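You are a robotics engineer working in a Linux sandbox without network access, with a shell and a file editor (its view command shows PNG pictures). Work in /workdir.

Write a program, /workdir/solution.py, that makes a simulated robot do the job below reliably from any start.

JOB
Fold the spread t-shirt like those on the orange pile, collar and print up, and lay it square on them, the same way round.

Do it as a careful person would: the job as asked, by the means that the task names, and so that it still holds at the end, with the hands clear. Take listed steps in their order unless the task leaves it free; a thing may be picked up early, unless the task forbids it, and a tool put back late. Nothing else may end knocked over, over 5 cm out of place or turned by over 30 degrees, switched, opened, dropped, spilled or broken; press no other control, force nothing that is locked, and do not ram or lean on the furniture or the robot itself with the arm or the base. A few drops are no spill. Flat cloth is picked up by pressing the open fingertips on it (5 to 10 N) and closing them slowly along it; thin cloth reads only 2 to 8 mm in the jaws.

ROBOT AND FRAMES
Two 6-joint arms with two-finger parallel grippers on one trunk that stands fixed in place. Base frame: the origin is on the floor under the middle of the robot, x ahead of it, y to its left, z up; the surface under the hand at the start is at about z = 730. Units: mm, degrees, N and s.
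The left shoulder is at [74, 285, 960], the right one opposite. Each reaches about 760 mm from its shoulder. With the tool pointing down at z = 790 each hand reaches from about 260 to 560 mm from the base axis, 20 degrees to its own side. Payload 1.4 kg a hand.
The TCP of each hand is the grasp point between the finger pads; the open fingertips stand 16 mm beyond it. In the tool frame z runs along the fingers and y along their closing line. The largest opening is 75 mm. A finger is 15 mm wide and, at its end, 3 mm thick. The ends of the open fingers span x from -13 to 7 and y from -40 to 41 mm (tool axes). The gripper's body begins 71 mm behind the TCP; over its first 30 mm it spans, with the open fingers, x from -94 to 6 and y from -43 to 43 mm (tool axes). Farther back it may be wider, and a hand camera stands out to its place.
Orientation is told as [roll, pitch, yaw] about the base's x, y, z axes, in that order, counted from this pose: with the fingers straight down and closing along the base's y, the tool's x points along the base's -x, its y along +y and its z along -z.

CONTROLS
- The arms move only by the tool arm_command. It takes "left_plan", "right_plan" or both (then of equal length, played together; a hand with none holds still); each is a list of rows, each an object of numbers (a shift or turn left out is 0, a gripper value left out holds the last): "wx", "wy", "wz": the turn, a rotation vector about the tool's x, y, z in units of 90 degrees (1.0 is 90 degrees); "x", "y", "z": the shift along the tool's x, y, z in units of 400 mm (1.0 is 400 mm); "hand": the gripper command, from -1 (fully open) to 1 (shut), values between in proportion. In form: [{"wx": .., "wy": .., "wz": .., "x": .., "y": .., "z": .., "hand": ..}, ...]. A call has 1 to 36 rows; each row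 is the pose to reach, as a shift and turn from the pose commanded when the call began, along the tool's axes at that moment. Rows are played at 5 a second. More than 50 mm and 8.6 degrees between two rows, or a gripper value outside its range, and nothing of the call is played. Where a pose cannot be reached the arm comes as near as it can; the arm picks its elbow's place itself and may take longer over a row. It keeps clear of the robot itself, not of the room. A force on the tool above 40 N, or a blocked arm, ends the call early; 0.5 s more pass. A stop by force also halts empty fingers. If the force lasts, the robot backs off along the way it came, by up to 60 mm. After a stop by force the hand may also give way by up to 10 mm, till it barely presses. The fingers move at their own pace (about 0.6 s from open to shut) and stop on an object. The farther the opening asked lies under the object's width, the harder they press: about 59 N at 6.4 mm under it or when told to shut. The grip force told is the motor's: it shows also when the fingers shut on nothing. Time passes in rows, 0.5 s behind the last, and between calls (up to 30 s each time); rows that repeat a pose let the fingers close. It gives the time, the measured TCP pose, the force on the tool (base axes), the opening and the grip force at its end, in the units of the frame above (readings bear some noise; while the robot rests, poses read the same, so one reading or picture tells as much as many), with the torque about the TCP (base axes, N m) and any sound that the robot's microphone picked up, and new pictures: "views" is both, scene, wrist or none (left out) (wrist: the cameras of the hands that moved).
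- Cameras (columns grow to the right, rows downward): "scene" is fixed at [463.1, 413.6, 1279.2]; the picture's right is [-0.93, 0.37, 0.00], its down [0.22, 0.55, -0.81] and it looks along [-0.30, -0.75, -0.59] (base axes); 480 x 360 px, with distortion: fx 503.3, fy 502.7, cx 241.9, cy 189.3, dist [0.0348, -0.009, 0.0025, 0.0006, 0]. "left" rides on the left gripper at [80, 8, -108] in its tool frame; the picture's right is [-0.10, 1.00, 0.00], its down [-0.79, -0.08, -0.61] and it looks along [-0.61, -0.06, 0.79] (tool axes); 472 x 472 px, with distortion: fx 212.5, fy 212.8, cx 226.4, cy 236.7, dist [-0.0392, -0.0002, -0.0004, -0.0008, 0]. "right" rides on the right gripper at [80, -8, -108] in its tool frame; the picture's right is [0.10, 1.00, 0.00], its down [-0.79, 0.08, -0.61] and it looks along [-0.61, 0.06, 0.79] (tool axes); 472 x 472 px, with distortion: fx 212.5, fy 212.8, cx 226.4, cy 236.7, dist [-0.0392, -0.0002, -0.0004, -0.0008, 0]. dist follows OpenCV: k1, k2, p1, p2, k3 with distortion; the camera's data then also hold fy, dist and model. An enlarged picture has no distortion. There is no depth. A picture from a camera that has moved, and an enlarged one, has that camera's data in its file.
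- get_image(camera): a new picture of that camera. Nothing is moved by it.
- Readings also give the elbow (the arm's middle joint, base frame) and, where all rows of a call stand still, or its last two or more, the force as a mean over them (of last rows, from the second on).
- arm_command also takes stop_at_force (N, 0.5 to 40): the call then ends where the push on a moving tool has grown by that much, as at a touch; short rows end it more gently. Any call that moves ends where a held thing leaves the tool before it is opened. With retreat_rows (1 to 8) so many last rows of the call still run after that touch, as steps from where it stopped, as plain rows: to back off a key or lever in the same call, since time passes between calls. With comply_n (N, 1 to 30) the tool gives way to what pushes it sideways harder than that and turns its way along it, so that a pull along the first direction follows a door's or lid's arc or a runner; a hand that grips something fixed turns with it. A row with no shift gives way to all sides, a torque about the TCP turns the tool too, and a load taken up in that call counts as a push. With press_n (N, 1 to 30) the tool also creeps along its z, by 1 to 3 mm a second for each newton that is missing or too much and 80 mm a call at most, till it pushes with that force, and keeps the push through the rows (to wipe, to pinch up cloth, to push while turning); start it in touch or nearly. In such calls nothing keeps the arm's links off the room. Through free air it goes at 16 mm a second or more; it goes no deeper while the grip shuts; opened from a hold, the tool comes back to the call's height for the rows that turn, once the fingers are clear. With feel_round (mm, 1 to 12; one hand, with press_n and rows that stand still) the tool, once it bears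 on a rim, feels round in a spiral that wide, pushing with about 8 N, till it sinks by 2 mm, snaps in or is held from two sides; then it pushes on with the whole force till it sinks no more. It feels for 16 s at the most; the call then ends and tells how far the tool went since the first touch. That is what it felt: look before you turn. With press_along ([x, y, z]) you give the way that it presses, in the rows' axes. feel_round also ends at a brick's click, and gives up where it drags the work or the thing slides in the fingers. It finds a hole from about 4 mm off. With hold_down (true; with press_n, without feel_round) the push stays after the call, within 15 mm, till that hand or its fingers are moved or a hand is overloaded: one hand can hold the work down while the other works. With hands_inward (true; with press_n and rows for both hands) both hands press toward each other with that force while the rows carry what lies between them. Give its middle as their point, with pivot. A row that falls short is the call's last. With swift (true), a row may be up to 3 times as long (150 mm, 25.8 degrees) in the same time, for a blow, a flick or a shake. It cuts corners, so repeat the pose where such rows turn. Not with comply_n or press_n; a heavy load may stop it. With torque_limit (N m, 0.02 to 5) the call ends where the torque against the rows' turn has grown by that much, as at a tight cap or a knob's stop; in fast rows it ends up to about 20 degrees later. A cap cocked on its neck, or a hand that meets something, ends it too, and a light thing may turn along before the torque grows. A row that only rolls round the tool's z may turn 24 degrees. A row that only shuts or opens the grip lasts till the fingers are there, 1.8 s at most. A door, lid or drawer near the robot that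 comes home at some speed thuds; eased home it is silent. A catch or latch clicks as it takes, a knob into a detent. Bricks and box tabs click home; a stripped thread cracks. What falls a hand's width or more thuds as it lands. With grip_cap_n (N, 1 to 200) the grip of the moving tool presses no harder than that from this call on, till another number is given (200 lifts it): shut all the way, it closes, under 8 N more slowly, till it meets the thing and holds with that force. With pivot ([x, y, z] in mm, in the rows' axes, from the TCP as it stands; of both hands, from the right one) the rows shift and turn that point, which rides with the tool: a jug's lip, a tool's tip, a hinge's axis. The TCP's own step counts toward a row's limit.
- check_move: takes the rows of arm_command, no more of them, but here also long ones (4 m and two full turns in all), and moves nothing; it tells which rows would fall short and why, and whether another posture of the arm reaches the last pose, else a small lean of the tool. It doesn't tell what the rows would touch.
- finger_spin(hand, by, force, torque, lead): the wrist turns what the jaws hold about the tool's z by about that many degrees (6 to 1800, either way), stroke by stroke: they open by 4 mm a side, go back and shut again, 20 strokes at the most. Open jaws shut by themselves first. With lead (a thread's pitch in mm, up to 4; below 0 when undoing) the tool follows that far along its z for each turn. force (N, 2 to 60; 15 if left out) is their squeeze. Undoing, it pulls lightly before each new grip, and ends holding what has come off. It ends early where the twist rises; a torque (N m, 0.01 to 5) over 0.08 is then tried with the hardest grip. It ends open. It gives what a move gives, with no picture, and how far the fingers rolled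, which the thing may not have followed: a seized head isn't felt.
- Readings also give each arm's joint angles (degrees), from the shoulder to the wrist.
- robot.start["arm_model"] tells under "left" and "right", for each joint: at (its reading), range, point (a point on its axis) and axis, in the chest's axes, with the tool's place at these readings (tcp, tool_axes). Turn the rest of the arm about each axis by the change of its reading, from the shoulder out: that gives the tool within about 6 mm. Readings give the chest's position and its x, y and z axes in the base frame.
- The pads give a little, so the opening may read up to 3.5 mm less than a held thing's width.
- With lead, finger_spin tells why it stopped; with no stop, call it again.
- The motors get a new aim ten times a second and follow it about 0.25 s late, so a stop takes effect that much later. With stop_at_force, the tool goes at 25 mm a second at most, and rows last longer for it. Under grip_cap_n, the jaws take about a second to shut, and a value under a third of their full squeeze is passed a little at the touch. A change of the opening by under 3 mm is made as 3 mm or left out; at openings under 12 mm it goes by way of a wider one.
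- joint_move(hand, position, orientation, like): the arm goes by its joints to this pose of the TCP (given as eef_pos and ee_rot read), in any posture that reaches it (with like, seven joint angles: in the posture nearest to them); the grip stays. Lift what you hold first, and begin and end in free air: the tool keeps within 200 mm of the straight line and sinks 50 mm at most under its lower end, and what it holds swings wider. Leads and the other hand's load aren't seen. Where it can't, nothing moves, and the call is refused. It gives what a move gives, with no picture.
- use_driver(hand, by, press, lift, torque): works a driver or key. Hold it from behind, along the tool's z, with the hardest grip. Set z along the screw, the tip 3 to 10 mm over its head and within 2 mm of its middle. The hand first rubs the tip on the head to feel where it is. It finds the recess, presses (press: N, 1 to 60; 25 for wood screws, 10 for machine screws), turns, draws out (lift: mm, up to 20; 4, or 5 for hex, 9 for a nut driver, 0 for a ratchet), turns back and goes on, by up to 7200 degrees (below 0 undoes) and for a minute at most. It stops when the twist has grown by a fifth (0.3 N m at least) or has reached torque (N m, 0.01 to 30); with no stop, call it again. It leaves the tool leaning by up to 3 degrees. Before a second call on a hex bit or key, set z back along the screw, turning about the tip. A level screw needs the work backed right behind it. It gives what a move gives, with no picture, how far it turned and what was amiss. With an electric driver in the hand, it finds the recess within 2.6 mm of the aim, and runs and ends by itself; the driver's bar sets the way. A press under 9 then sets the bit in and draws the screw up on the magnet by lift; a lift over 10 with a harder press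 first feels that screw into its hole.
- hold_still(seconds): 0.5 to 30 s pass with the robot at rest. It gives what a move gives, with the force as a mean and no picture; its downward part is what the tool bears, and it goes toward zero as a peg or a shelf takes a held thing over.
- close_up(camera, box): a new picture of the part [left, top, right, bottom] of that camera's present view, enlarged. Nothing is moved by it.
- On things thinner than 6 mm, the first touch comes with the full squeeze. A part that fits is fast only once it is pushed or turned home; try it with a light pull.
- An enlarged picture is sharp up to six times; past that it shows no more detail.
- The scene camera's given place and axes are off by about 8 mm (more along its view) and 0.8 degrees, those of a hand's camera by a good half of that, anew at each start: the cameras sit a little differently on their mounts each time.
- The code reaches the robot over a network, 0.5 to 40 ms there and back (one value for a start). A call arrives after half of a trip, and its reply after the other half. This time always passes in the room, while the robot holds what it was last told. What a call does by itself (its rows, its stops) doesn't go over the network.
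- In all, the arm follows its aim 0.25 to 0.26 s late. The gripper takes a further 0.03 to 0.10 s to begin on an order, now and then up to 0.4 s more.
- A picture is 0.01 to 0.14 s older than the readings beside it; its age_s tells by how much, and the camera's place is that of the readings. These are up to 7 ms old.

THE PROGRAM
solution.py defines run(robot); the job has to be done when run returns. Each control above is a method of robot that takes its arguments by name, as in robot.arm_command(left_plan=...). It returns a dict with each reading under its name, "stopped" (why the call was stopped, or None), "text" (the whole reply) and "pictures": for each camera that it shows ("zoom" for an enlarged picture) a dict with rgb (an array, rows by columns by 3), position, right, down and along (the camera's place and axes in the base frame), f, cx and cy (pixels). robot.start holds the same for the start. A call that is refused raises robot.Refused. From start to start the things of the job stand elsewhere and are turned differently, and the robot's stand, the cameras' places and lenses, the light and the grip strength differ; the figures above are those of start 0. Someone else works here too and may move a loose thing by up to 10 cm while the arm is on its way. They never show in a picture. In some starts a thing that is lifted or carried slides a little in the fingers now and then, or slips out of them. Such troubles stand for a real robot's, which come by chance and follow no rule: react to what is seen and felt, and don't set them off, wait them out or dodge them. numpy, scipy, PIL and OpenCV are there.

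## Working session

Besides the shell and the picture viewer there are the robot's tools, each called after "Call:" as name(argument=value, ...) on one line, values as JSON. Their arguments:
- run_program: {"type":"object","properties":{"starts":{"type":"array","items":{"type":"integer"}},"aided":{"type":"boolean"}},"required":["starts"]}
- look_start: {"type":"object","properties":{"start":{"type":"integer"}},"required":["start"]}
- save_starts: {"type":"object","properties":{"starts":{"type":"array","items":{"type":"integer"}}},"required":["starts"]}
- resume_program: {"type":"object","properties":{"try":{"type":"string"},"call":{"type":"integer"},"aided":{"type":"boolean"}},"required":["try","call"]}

Start 0 reads:
time_s: 0.0
left_eef_pos: [272.4, 27.4, 967.1]
left_ee_rot: [-0.1, -0.7, -0.5]
left_force: [-1.3, 1.0, -0.5]
left_wrist_torque: [0.02, -0.04, -0.02]
left_opening: 75.0
left_grip_force: 0.1
left_joint angles: [47.0, 22.3, 0.0, 80.7, 76.5, 90.4, 46.5]
left_elbow: [142.1, 212.0, 1204.0]
right_eef_pos: [284.8, -273.3, 940.5]
right_ee_rot: [0.3, -0.3, 0.2]
right_force: [-0.7, -0.2, 0.2]
right_wrist_torque: [0.03, -0.02, 0.0]
right_opening: 75.0
right_grip_force: 0.1
right_joint angles: [5.6, 0.1, 0.0, 113.5, 66.1, 89.8, 5.3]
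right_elbow: [80.1, -298.1, 1223.9]
chest position: [-0.0, 0.1, 960.2]
chest axes: [[1.0, -0.0004, 0.0], [0.0004, 1.0, 0.0], [0.0, 0.0, 1.0]]
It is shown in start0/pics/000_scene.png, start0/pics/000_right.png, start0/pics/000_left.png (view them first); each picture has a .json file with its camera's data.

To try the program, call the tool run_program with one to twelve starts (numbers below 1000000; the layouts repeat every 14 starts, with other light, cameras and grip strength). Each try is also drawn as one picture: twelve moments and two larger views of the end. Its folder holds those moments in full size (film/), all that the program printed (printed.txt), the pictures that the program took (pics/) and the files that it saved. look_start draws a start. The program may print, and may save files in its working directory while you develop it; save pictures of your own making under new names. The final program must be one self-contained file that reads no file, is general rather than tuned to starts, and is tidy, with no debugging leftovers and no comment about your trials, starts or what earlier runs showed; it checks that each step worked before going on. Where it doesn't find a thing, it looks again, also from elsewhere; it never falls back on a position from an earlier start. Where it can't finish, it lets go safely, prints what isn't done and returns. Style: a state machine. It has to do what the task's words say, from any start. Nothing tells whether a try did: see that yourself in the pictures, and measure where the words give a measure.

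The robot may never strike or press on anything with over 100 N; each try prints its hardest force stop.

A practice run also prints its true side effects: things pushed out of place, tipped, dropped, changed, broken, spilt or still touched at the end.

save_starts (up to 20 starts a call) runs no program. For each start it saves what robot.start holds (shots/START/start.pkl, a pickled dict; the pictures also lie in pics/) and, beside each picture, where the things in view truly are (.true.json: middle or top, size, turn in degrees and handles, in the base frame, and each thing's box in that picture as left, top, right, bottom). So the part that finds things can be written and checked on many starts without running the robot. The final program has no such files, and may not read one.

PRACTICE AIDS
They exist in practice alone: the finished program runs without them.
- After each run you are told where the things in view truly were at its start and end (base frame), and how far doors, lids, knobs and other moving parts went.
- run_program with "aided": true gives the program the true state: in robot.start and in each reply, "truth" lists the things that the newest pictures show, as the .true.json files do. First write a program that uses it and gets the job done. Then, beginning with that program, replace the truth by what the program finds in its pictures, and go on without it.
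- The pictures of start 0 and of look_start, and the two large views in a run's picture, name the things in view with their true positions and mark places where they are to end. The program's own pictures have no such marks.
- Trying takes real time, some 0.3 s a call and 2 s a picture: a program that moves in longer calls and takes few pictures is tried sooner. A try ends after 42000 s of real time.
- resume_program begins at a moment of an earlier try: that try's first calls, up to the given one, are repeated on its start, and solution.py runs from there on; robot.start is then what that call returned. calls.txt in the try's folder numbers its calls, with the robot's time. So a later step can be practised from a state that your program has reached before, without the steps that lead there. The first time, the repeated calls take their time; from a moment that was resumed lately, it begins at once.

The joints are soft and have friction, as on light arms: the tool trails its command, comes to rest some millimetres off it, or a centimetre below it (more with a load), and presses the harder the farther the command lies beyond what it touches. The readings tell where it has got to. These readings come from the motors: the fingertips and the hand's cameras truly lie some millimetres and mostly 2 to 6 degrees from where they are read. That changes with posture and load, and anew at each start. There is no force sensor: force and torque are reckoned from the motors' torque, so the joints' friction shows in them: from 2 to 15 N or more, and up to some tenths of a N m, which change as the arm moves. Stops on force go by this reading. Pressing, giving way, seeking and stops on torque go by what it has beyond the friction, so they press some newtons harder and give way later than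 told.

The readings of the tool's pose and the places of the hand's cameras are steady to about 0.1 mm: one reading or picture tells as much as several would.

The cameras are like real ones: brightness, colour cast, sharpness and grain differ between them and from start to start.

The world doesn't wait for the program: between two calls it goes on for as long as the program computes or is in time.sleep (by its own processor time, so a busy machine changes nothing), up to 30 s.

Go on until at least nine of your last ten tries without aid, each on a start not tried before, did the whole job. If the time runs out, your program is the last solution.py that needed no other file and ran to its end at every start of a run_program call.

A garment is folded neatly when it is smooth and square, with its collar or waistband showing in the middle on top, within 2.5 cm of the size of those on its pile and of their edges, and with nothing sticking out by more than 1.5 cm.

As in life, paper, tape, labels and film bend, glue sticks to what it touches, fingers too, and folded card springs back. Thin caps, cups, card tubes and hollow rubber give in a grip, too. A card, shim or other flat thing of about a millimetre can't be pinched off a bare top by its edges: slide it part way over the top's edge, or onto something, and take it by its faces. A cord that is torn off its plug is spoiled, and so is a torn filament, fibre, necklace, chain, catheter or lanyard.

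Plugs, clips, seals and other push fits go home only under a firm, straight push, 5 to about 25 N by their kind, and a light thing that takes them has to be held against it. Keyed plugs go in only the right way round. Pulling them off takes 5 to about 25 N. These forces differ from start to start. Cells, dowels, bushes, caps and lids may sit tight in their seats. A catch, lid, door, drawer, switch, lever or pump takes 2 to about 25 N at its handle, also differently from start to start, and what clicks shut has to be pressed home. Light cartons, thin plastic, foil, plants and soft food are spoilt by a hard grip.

```bash
cd /workdir; ls -laR . | head -50; cat start0/pics/*.json; nproc; free -g; python3 -c "import cv2, numpy, scipy; print(cv2.__version__, numpy.__version__, scipy.__version__)"
```

```text
.:
total 16
drwxr-xr-x  4 agent agent 4096 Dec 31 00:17 .
drwxr-xr-x 22 root  root  4096 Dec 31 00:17 ..
drwxr-xr-x  2 agent agent 4096 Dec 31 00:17 pics
drwxr-xr-x  3 agent agent 4096 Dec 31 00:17 start0

./pics:
total 8
drwxr-xr-x 2 agent agent 4096 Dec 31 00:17 .
drwxr-xr-x 4 agent agent 4096 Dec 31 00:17 ..

./start0:
total 12
drwxr-xr-x 3 agent agent 4096 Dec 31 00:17 .
drwxr-xr-x 4 agent agent 4096 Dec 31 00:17 ..
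drwxr-xr-x 2 agent agent 4096 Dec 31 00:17 pics

./start0/pics:
total 824
drwxr-xr-x 2 agent agent   4096 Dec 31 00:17 .
drwxr-xr-x 3 agent agent   4096 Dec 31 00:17 ..
-rw-r--r-- 1 agent agent    278 Jan  1  1970 000_left.json
-rw-r--r-- 1 agent agent 321874 Jan  1  1970 000_left.png
-rw-r--r-- 1 agent agent    278 Jan  1  1970 000_right.json
-rw-r--r-- 1 agent agent 258338 Jan  1  1970 000_right.png
-rw-r--r-- 1 agent agent    272 Jan  1  1970 000_scene.json
-rw-r--r-- 1 agent agent 236298 Jan  1  1970 000_scene.png
{"position": [191.8, 36.6, 1073.9], "right": [0.1054, 0.9944, -0.0004], "down": [0.7788, -0.0823, 0.6219], "along": [0.6184, -0.0659, -0.7832], "f": 212.5, "cx": 226.4, "cy": 236.7, "fy": 212.8, "dist": [-0.0392, -0.0002, -0.0004, -0.0008, 0], "model": "radial", "age_s": 0.038}{"position": [204.9, -282.4, 1048.3], "right": [-0.1026, 0.9947, 0.0043], "down": [0.7836, 0.0782, 0.6164], "along": [0.6128, 0.0667, -0.7874], "f": 212.5, "cx": 226.4, "cy": 236.7, "fy": 212.8, "dist": [-0.0392, -0.0002, -0.0004, -0.0008, 0], "model": "radial", "age_s": 0.034}{"position": [463.1, 413.6, 1279.2], "right": [-0.9296, 0.3685, 0.0], "down": [0.2166, 0.5464, -0.809], "along": [-0.2981, -0.7521, -0.5877], "f": 503.3, "cx": 241.9, "cy": 189.3, "fy": 502.7, "dist": [0.0348, -0.009, 0.0025, 0.0006, 0], "model": "radial", "age_s": 0.038}2
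               total        used        free      shared  buff/cache   available
Mem:               3           0           3           0           0           3
Swap:              0           0           0
4.12.0 2.3.5 1.16.1
```

View /workdir/start0/pics/000_scene.png

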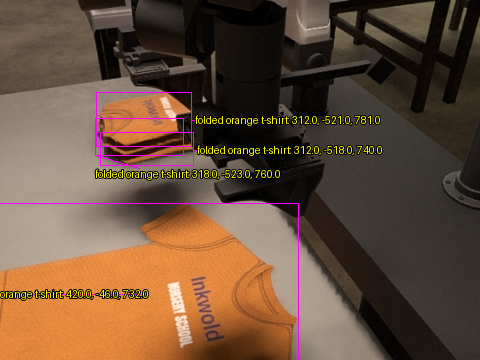

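View /workdir/start0/pics/000_right.png

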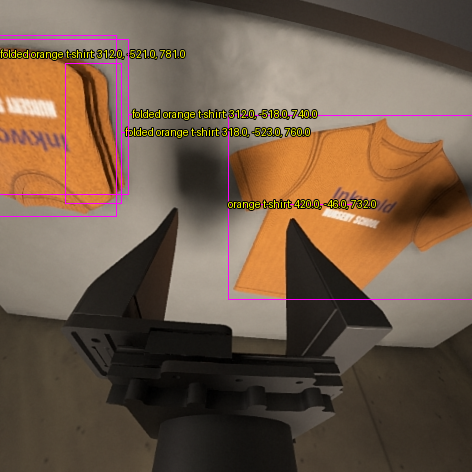

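View /workdir/start0/pics/000_left.png

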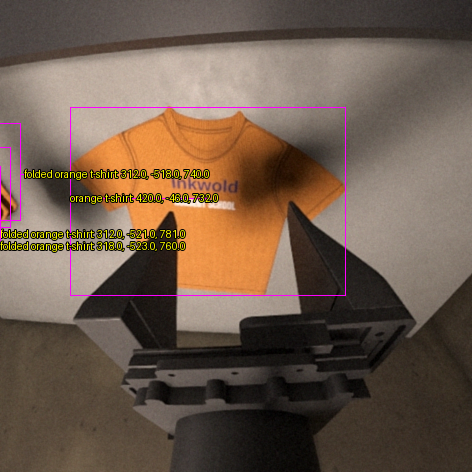

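Call:
save_starts(starts=[0,1,2,3,4,5,6,7,8,9,10,11,12,13])

```text
shots/0: start.pkl, pics/000_scene.true.json, pics/000_right.true.json, pics/000_left.true.json
shots/1: start.pkl, pics/000_scene.true.json, pics/000_right.true.json, pics/000_left.true.json
shots/2: start.pkl, pics/000_scene.true.json, pics/000_right.true.json, pics/000_left.true.json
shots/3: start.pkl, pics/000_scene.true.json, pics/000_right.true.json, pics/000_left.true.json
shots/4: start.pkl, pics/000_scene.true.json, pics/000_right.true.json, pics/000_left.true.json
shots/5: start.pkl, pics/000_scene.true.json, pics/000_right.true.json, pics/000_left.true.json
shots/6: start.pkl, pics/000_scene.true.json, pics/000_right.true.json, pics/000_left.true.json
shots/7: start.pkl, pics/000_scene.true.json, pics/000_right.true.json, pics/000_left.true.json
shots/8: start.pkl, pics/000_scene.true.json, pics/000_right.true.json, pics/000_left.true.json
shots/9: start.pkl, pics/000_scene.true.json, pics/000_right.true.json, pics/000_left.true.json
shots/10: start.pkl, pics/000_scene.true.json, pics/000_right.true.json, pics/000_left.true.json
shots/11: start.pkl, pics/000_scene.true.json, pics/000_right.true.json, pics/000_left.true.json
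shots/12: start.pkl, pics/000_scene.true.json, pics/000_right.true.json, pics/000_left.true.json
shots/13: start.pkl, pics/000_scene.true.json, pics/000_right.true.json, pics/000_left.true.json
```

Call:
look_start(start=1)

```text
time_s: 0.0
left_eef_pos: [330.2, 214.8, 940.1]
left_ee_rot: [-0.4, 0.1, -0.1]
left_force: [0.3, 0.9, -0.5]
left_wrist_torque: [0.0, 0.0, 0.01]
left_opening: 75.0
left_grip_force: 0.0
left_joint angles: [14.9, 12.3, 0.0, 100.0, 67.7, 89.6, 14.8]
left_elbow: [134.1, 279.9, 1218.0]
right_eef_pos: [322.8, -89.6, 941.1]
right_ee_rot: [-0.5, -0.7, 0.4]
right_force: [-1.3, 0.1, 0.5]
right_wrist_torque: [0.04, -0.02, -0.01]
right_opening: 75.0
right_grip_force: 0.0
right_joint angles: [34.9, 22.2, 0.0, 86.6, 70.9, 90.8, 34.4]
right_elbow: [157.9, -232.1, 1204.0]
chest position: [-0.1, -0.1, 959.8]
chest axes: [[1.0, -0.0004, 0.0], [0.0004, 1.0, 0.0], [0.0, 0.0, 1.0]]
pictures: runs/002_start1/pics/000_scene.png, runs/002_start1/pics/000_right.png, runs/002_start1/pics/000_left.png
```

```bash
cd /workdir; ls -R shots/0; for i in 0 1; do for c in scene left right; do cat shots/$i/pics/000_$c.true.json; echo; done; done; python3 -c "
import pickle
s=pickle.load(open('shots/0/start.pkl','rb'))
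for k,v in s.items():
    if k=='pictures':
        for c,p in v.items(): print(c,{a:(b if a!='rgb' else b.shape) for a,b in p.items()})
    else: print(k,repr(v))
"
```

```text
shots/0:
pics
start.pkl

shots/0/pics:
000_left.json
000_left.png
000_left.true.json
000_right.json
000_right.png
000_right.true.json
000_scene.json
000_scene.png
000_scene.true.json
{"time_s": 0.0, "things": [{"name": "orange t-shirt", "centre": [420.0, -46.0, 732.0], "corners": [[610.0, -215.0, 732.0], [639.0, 84.0, 733.0], [342.0, 193.0, 733.0], [297.0, -265.0, 733.0]], "top_z": 739.0, "own_corners": [[610.0, -215.0, 732.0], [639.0, 84.0, 733.0], [342.0, 193.0, 733.0], [297.0, -265.0, 733.0]], "lies_open": 1.0, "neck": [241.0, -28.0, 732.0], "box": [-17, 203, 298, 383]}, {"name": "folded orange t-shirt", "centre": [312.0, -521.0, 781.0], "size": [180.0, 199.0, 20.0], "yaw": -90.0, "tilt": 0, "foot_top_z": [771.0, 791.0], "box": [96, 92, 191, 146]}, {"name": "folded orange t-shirt", "centre": [318.0, -523.0, 760.0], "size": [180.0, 199.0, 20.0], "yaw": -89.0, "tilt": 0, "foot_top_z": [748.0, 773.0], "box": [95, 118, 183, 155]}, {"name": "folded orange t-shirt", "centre": [312.0, -518.0, 740.0], "size": [180.0, 199.0, 20.0], "yaw": -91.0, "tilt": 0, "foot_top_z": [727.0, 752.0], "box": [100, 132, 193, 165]}]}
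{"time_s": 0.0, "things": [{"name": "orange t-shirt", "centre": [420.0, -46.0, 732.0], "corners": [[610.0, -215.0, 732.0], [639.0, 84.0, 733.0], [342.0, 193.0, 733.0], [297.0, -265.0, 733.0]], "top_z": 739.0, "own_corners": [[610.0, -215.0, 732.0], [639.0, 84.0, 733.0], [342.0, 193.0, 733.0], [297.0, -265.0, 733.0]], "lies_open": 1.0, "neck": [241.0, -28.0, 732.0], "box": [70, 107, 345, 295]}, {"name": "folded orange t-shirt", "centre": [312.0, -521.0, 781.0], "size": [180.0, 199.0, 20.0], "yaw": -90.0, "tilt": 0, "foot_top_z": [771.0, 791.0], "box": [-44, 166, 0, 231]}, {"name": "folded orange t-shirt", "centre": [318.0, -523.0, 760.0], "size": [180.0, 199.0, 20.0], "yaw": -89.0, "tilt": 0, "foot_top_z": [748.0, 773.0], "box": [-44, 147, 10, 227]}, {"name": "folded orange t-shirt", "centre": [312.0, -518.0, 740.0], "size": [180.0, 199.0, 20.0], "yaw": -91.0, "tilt": 0, "foot_top_z": [727.0, 752.0], "box": [-44, 123, 20, 220]}]}
{"time_s": 0.0, "things": [{"name": "orange t-shirt", "centre": [420.0, -46.0, 732.0], "corners": [[610.0, -215.0, 732.0], [639.0, 84.0, 733.0], [342.0, 193.0, 733.0], [297.0, -265.0, 733.0]], "top_z": 739.0, "own_corners": [[610.0, -215.0, 732.0], [639.0, 84.0, 733.0], [342.0, 193.0, 733.0], [297.0, -265.0, 733.0]], "lies_open": 1.0, "neck": [241.0, -28.0, 732.0], "box": [228, 115, 474, 299]}, {"name": "folded orange t-shirt", "centre": [312.0, -521.0, 781.0], "size": [180.0, 199.0, 20.0], "yaw": -90.0, "tilt": 0, "foot_top_z": [771.0, 791.0], "box": [-44, 35, 116, 216]}, {"name": "folded orange t-shirt", "centre": [318.0, -523.0, 760.0], "size": [180.0, 199.0, 20.0], "yaw": -89.0, "tilt": 0, "foot_top_z": [748.0, 773.0], "box": [65, 63, 121, 203]}, {"name": "folded orange t-shirt", "centre": [312.0, -518.0, 740.0], "size": [180.0, 199.0, 20.0],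 "yaw": -91.0, "tilt": 0, "foot_top_z": [727.0, 752.0], "box": [-9, 39, 128, 194]}]}
{"time_s": 0.0, "things": [{"name": "orange t-shirt", "centre": [494.0, 42.0, 732.0], "corners": [[397.0, -190.0, 733.0], [702.0, -105.0, 732.0], [697.0, 196.0, 732.0], [389.0, 270.0, 733.0]], "top_z": 739.0, "own_corners": [[702.0, -105.0, 732.0], [697.0, 196.0, 732.0], [389.0, 270.0, 733.0], [397.0, -190.0, 733.0]], "lies_open": 1.0, "neck": [314.0, 39.0, 732.0], "box": [26, 231, 361, 382]}, {"name": "folded orange t-shirt", "centre": [412.0, -371.0, 781.0], "size": [180.0, 199.0, 20.0], "yaw": -90.0, "tilt": 0, "foot_top_z": [771.0, 791.0], "box": [-15, 166, 28, 234]}, {"name": "folded orange t-shirt", "centre": [418.0, -373.0, 760.0], "size": [180.0, 199.0, 20.0], "yaw": -89.0, "tilt": 0, "foot_top_z": [748.0, 773.0], "box": [-15, 190, 29, 248]}, {"name": "folded orange t-shirt", "centre": [412.0, -368.0, 740.0], "size": [180.0, 199.0, 20.0], "yaw": -91.0, "tilt": 0, "foot_top_z": [727.0, 752.0], "box": [-15, 195, 38, 266]}]}
{"time_s": 0.0, "things": [{"name": "orange t-shirt", "centre": [494.0, 42.0, 732.0], "corners": [[397.0, -190.0, 733.0], [702.0, -105.0, 732.0], [697.0, 196.0, 732.0], [389.0, 270.0, 733.0]], "top_z": 739.0, "own_corners": [[702.0, -105.0, 732.0], [697.0, 196.0, 732.0], [389.0, 270.0, 733.0], [397.0, -190.0, 733.0]], "lies_open": 1.0, "neck": [314.0, 39.0, 732.0], "box": [-9, 118, 268, 296]}, {"name": "folded orange t-shirt", "centre": [412.0, -371.0, 781.0], "size": [180.0, 199.0, 20.0], "yaw": -90.0, "tilt": 0, "foot_top_z": [771.0, 791.0], "box": [-44, 248, -39, 261]}, {"name": "folded orange t-shirt", "centre": [418.0, -373.0, 760.0], "size": [180.0, 199.0, 20.0], "yaw": -89.0, "tilt": 0, "foot_top_z": [748.0, 773.0], "box": [-44, 233, -28, 261]}, {"name":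 "folded orange t-shirt", "centre": [412.0, -368.0, 740.0], "size": [180.0, 199.0, 20.0], "yaw": -91.0, "tilt": 0, "foot_top_z": [727.0, 752.0], "box": [-44, 215, -20, 253]}]}
{"time_s": 0.0, "things": [{"name": "orange t-shirt", "centre": [494.0, 42.0, 732.0], "corners": [[397.0, -190.0, 733.0], [702.0, -105.0, 732.0], [697.0, 196.0, 732.0], [389.0, 270.0, 733.0]], "top_z": 739.0, "own_corners": [[702.0, -105.0, 732.0], [697.0, 196.0, 732.0], [389.0, 270.0, 733.0], [397.0, -190.0, 733.0]], "lies_open": 1.0, "neck": [314.0, 39.0, 732.0], "box": [158, 132, 428, 302]}, {"name": "folded orange t-shirt", "centre": [412.0, -371.0, 781.0], "size": [180.0, 199.0, 20.0], "yaw": -90.0, "tilt": 0, "foot_top_z": [771.0, 791.0], "box": [-44, 134, 108, 252]}, {"name": "folded orange t-shirt", "centre": [418.0, -373.0, 760.0], "size": [180.0, 199.0, 20.0], "yaw": -89.0, "tilt": 0, "foot_top_z": [748.0, 773.0], "box": [10, 135, 113, 241]}, {"name": "folded orange t-shirt", "centre": [412.0, -368.0, 740.0], "size": [180.0, 199.0, 20.0], "yaw": -91.0, "tilt": 0, "foot_top_z": [727.0, 752.0], "box": [-25, 127, 119, 231]}]}
stopped None
text 'time_s: 0.0\nleft_eef_pos: [272.4, 27.4, 967.1]\nleft_ee_rot: [-0.1, -0.7, -0.5]\nleft_force: [-1.3, 1.0, -0.5]\nleft_wrist_torque: [0.02, -0.04, -0.02]\nleft_opening: 75.0\nleft_grip_force: 0.1\nleft_joint angles: [47.0, 22.3, 0.0, 80.7, 76.5, 90.4, 46.5]\nleft_elbow: [142.1, 212.0, 1204.0]\nright_eef_pos: [284.8, -273.3, 940.5]\nright_ee_rot: [0.3, -0.3, 0.2]\nright_force: [-0.7, -0.2, 0.2]\nright_wrist_torque: [0.03, -0.02, 0.0]\nright_opening: 75.0\nright_grip_force: 0.1\nright_joint angles: [5.6, 0.1, 0.0, 113.5, 66.1, 89.8, 5.3]\nright_elbow: [80.1, -298.1, 1223.9]\nchest position: [-0.0, 0.1, 960.2]\nchest axes: [[1.0, -0.0004, 0.0], [0.0004, 1.0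, 0.0], [0.0, 0.0, 1.0]]'
time_s 0.0
left_eef_pos [272.4, 27.4, 967.1]
left_ee_rot [-0.1, -0.7, -0.5]
left_force [-1.3, 1.0, -0.5]
left_wrist_torque [0.02, -0.04, -0.02]
left_opening 75.0
left_grip_force 0.1
left_joint angles [47.0, 22.3, 0.0, 80.7, 76.5, 90.4, 46.5]
left_elbow [142.1, 212.0, 1204.0]
right_eef_pos [284.8, -273.3, 940.5]
right_ee_rot [0.3, -0.3, 0.2]
right_force [-0.7, -0.2, 0.2]
right_wrist_torque [0.03, -0.02, 0.0]
right_opening 75.0
right_grip_force 0.1
right_joint angles [5.6, 0.1, 0.0, 113.5, 66.1, 89.8, 5.3]
right_elbow [80.1, -298.1, 1223.9]
chest position [-0.0, 0.1, 960.2]
chest axes [[1.0, -0.0004, 0.0], [0.0004, 1.0, 0.0], [0.0, 0.0, 1.0]]
scene {'position': array([ 463.1,  413.6, 1279.2]), 'right': array([-0.9296,  0.3685,  0.    ]), 'down': array([ 0.2166,  0.5464, -0.809 ]), 'along': array([-0.2981, -0.7521, -0.5877]), 'f': 503.3, 'cx': 241.9, 'cy': 189.3, 'fy': 502.7, 'dist': array([ 0.0348, -0.009 ,  0.0025,  0.0006,  0.    ]), 'model': 'radial', 'age_s': 0.038, 'rgb': (360, 480, 3)}
right {'position': array([ 204.9, -282.4, 1048.3]), 'right': array([-0.1026,  0.9947,  0.0043]), 'down': array([0.7836, 0.0782, 0.6164]), 'along': array([ 0.6128,  0.0667, -0.7874]), 'f': 212.5, 'cx': 226.4, 'cy': 236.7, 'fy': 212.8, 'dist': array([-0.0392, -0.0002, -0.0004, -0.0008,  0.    ]), 'model': 'radial', 'age_s': 0.034, 'rgb': (472, 472, 3)}
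left {'position': array([ 191.8,   36.6, 1073.9]), 'right': array([ 1.054e-01,  9.944e-01, -4.000e-04]), 'down': array([ 0.7788, -0.0823,  0.6219]), 'along': array([ 0.6184, -0.0659, -0.7832]), 'f': 212.5, 'cx': 226.4, 'cy': 236.7, 'fy': 212.8, 'dist': array([-0.0392, -0.0002, -0.0004, -0.0008,  0.    ]), 'model': 'radial', 'age_s': 0.038, 'rgb': (472, 472, 3)}
arm_model {'left': {'at': [46.99, 22.27, 0.0, 80.69, 76.5, 90.43, 46.48], 'range': [[-148.0, 173.0], [-88.0, 118.0], [0.0, 0.0], [2.0, 175.0], [-88.0, 88.0], [2.0, 178.0], [-118.0, 118.0]], 'point': [[60.0, 300.0, -40.9], [73.6, 285.4, 0.0], [73.6, 285.4, 0.0], [141.9, 212.2, 244.3], [313.9, 27.8, 247.8], [341.4, -1.6, 174.2], [314.8, 27.2, 138.5]], 'axis': [[0.0, 0.0, -1.0], [0.7312, 0.6822, 0.0], [0.0, 0.0, 0.0], [0.7312, 0.6822, 0.0], [0.7312, 0.6822, 0.0], [0.6821, -0.7312, 0.0094], [-0.0119, 0.0018, 0.9999]], 'slides': [False, False, False, False, False, False, False], 'tcp': [272.4, 27.4, 7.0], 'tool_axes': [[-0.9999, 0.0088, -0.0119], [0.0088, 1.0, -0.0017], [0.0119, -0.0018, -0.9999]]}, 'right': {'at': [5.58, 0.11, 0.0, 113.47, 66.1, 89.77, 5.35], 'range': [[-148.0, 173.0], [-88.0, 118.0], [0.0, 0.0], [2.0, 175.0], [-88.0, 88.0], [2.0, 178.0], [-118.0, 118.0]], 'point': [[60.0, -300.0, -40.9], [79.9, -298.0, 0.0], [79.9, -298.0, 0.0], [80.4, -298.0, 264.0], [327.8, -273.8, 221.0], [367.5, -270.0, 147.2], [328.4, -273.6, 111.7]], 'axis': [[0.0, 0.0, 1.0], [-0.0972, 0.9953, 0.0], [0.0, 0.0, 0.0], [-0.0972, 0.9953, 0.0], [-0.0972, 0.9953, 0.0], [-0.9953, -0.0972, -0.0056], [0.0052, 0.0046, -1.0]], 'slides': [False, False, False, False, False, False, False], 'tcp': [285.0, -273.2, -19.5], 'tool_axes': [[-1.0, -0.004, -0.0052], [-0.0041, 1.0, 0.0045], [0.0052, 0.0046, -1.0]]}}
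```

```bash
cd /workdir; mkdir -p tmp; python3 -c "
import pickle, cv2, numpy as np
for g,rng in enumerate([range(0,4),range(4,8),range(8,11),range(11,14)]):
    rows=[]
    for i in rng:
        s=pickle.load(open(f'shots/{i}/start.pkl','rb'))
        ims=[]
        for c in ['scene','right','left']:
            im=s['pictures'][c]['rgb']
            im=cv2.resize(im,(int(im.shape[1]*400/im.shape[0]),400),interpolation=cv2.INTER_AREA)
            ims.append(im)
        r=np.hstack(ims).copy(); cv2.putText(r,str(i),(5,25),0,1,(255,255,0),2)
        rows.append(r)
    cv2.imwrite(f'tmp/ov{g}.png',np.vstack(rows)[:,:,::-1])
"
```

```text
(no output)
```

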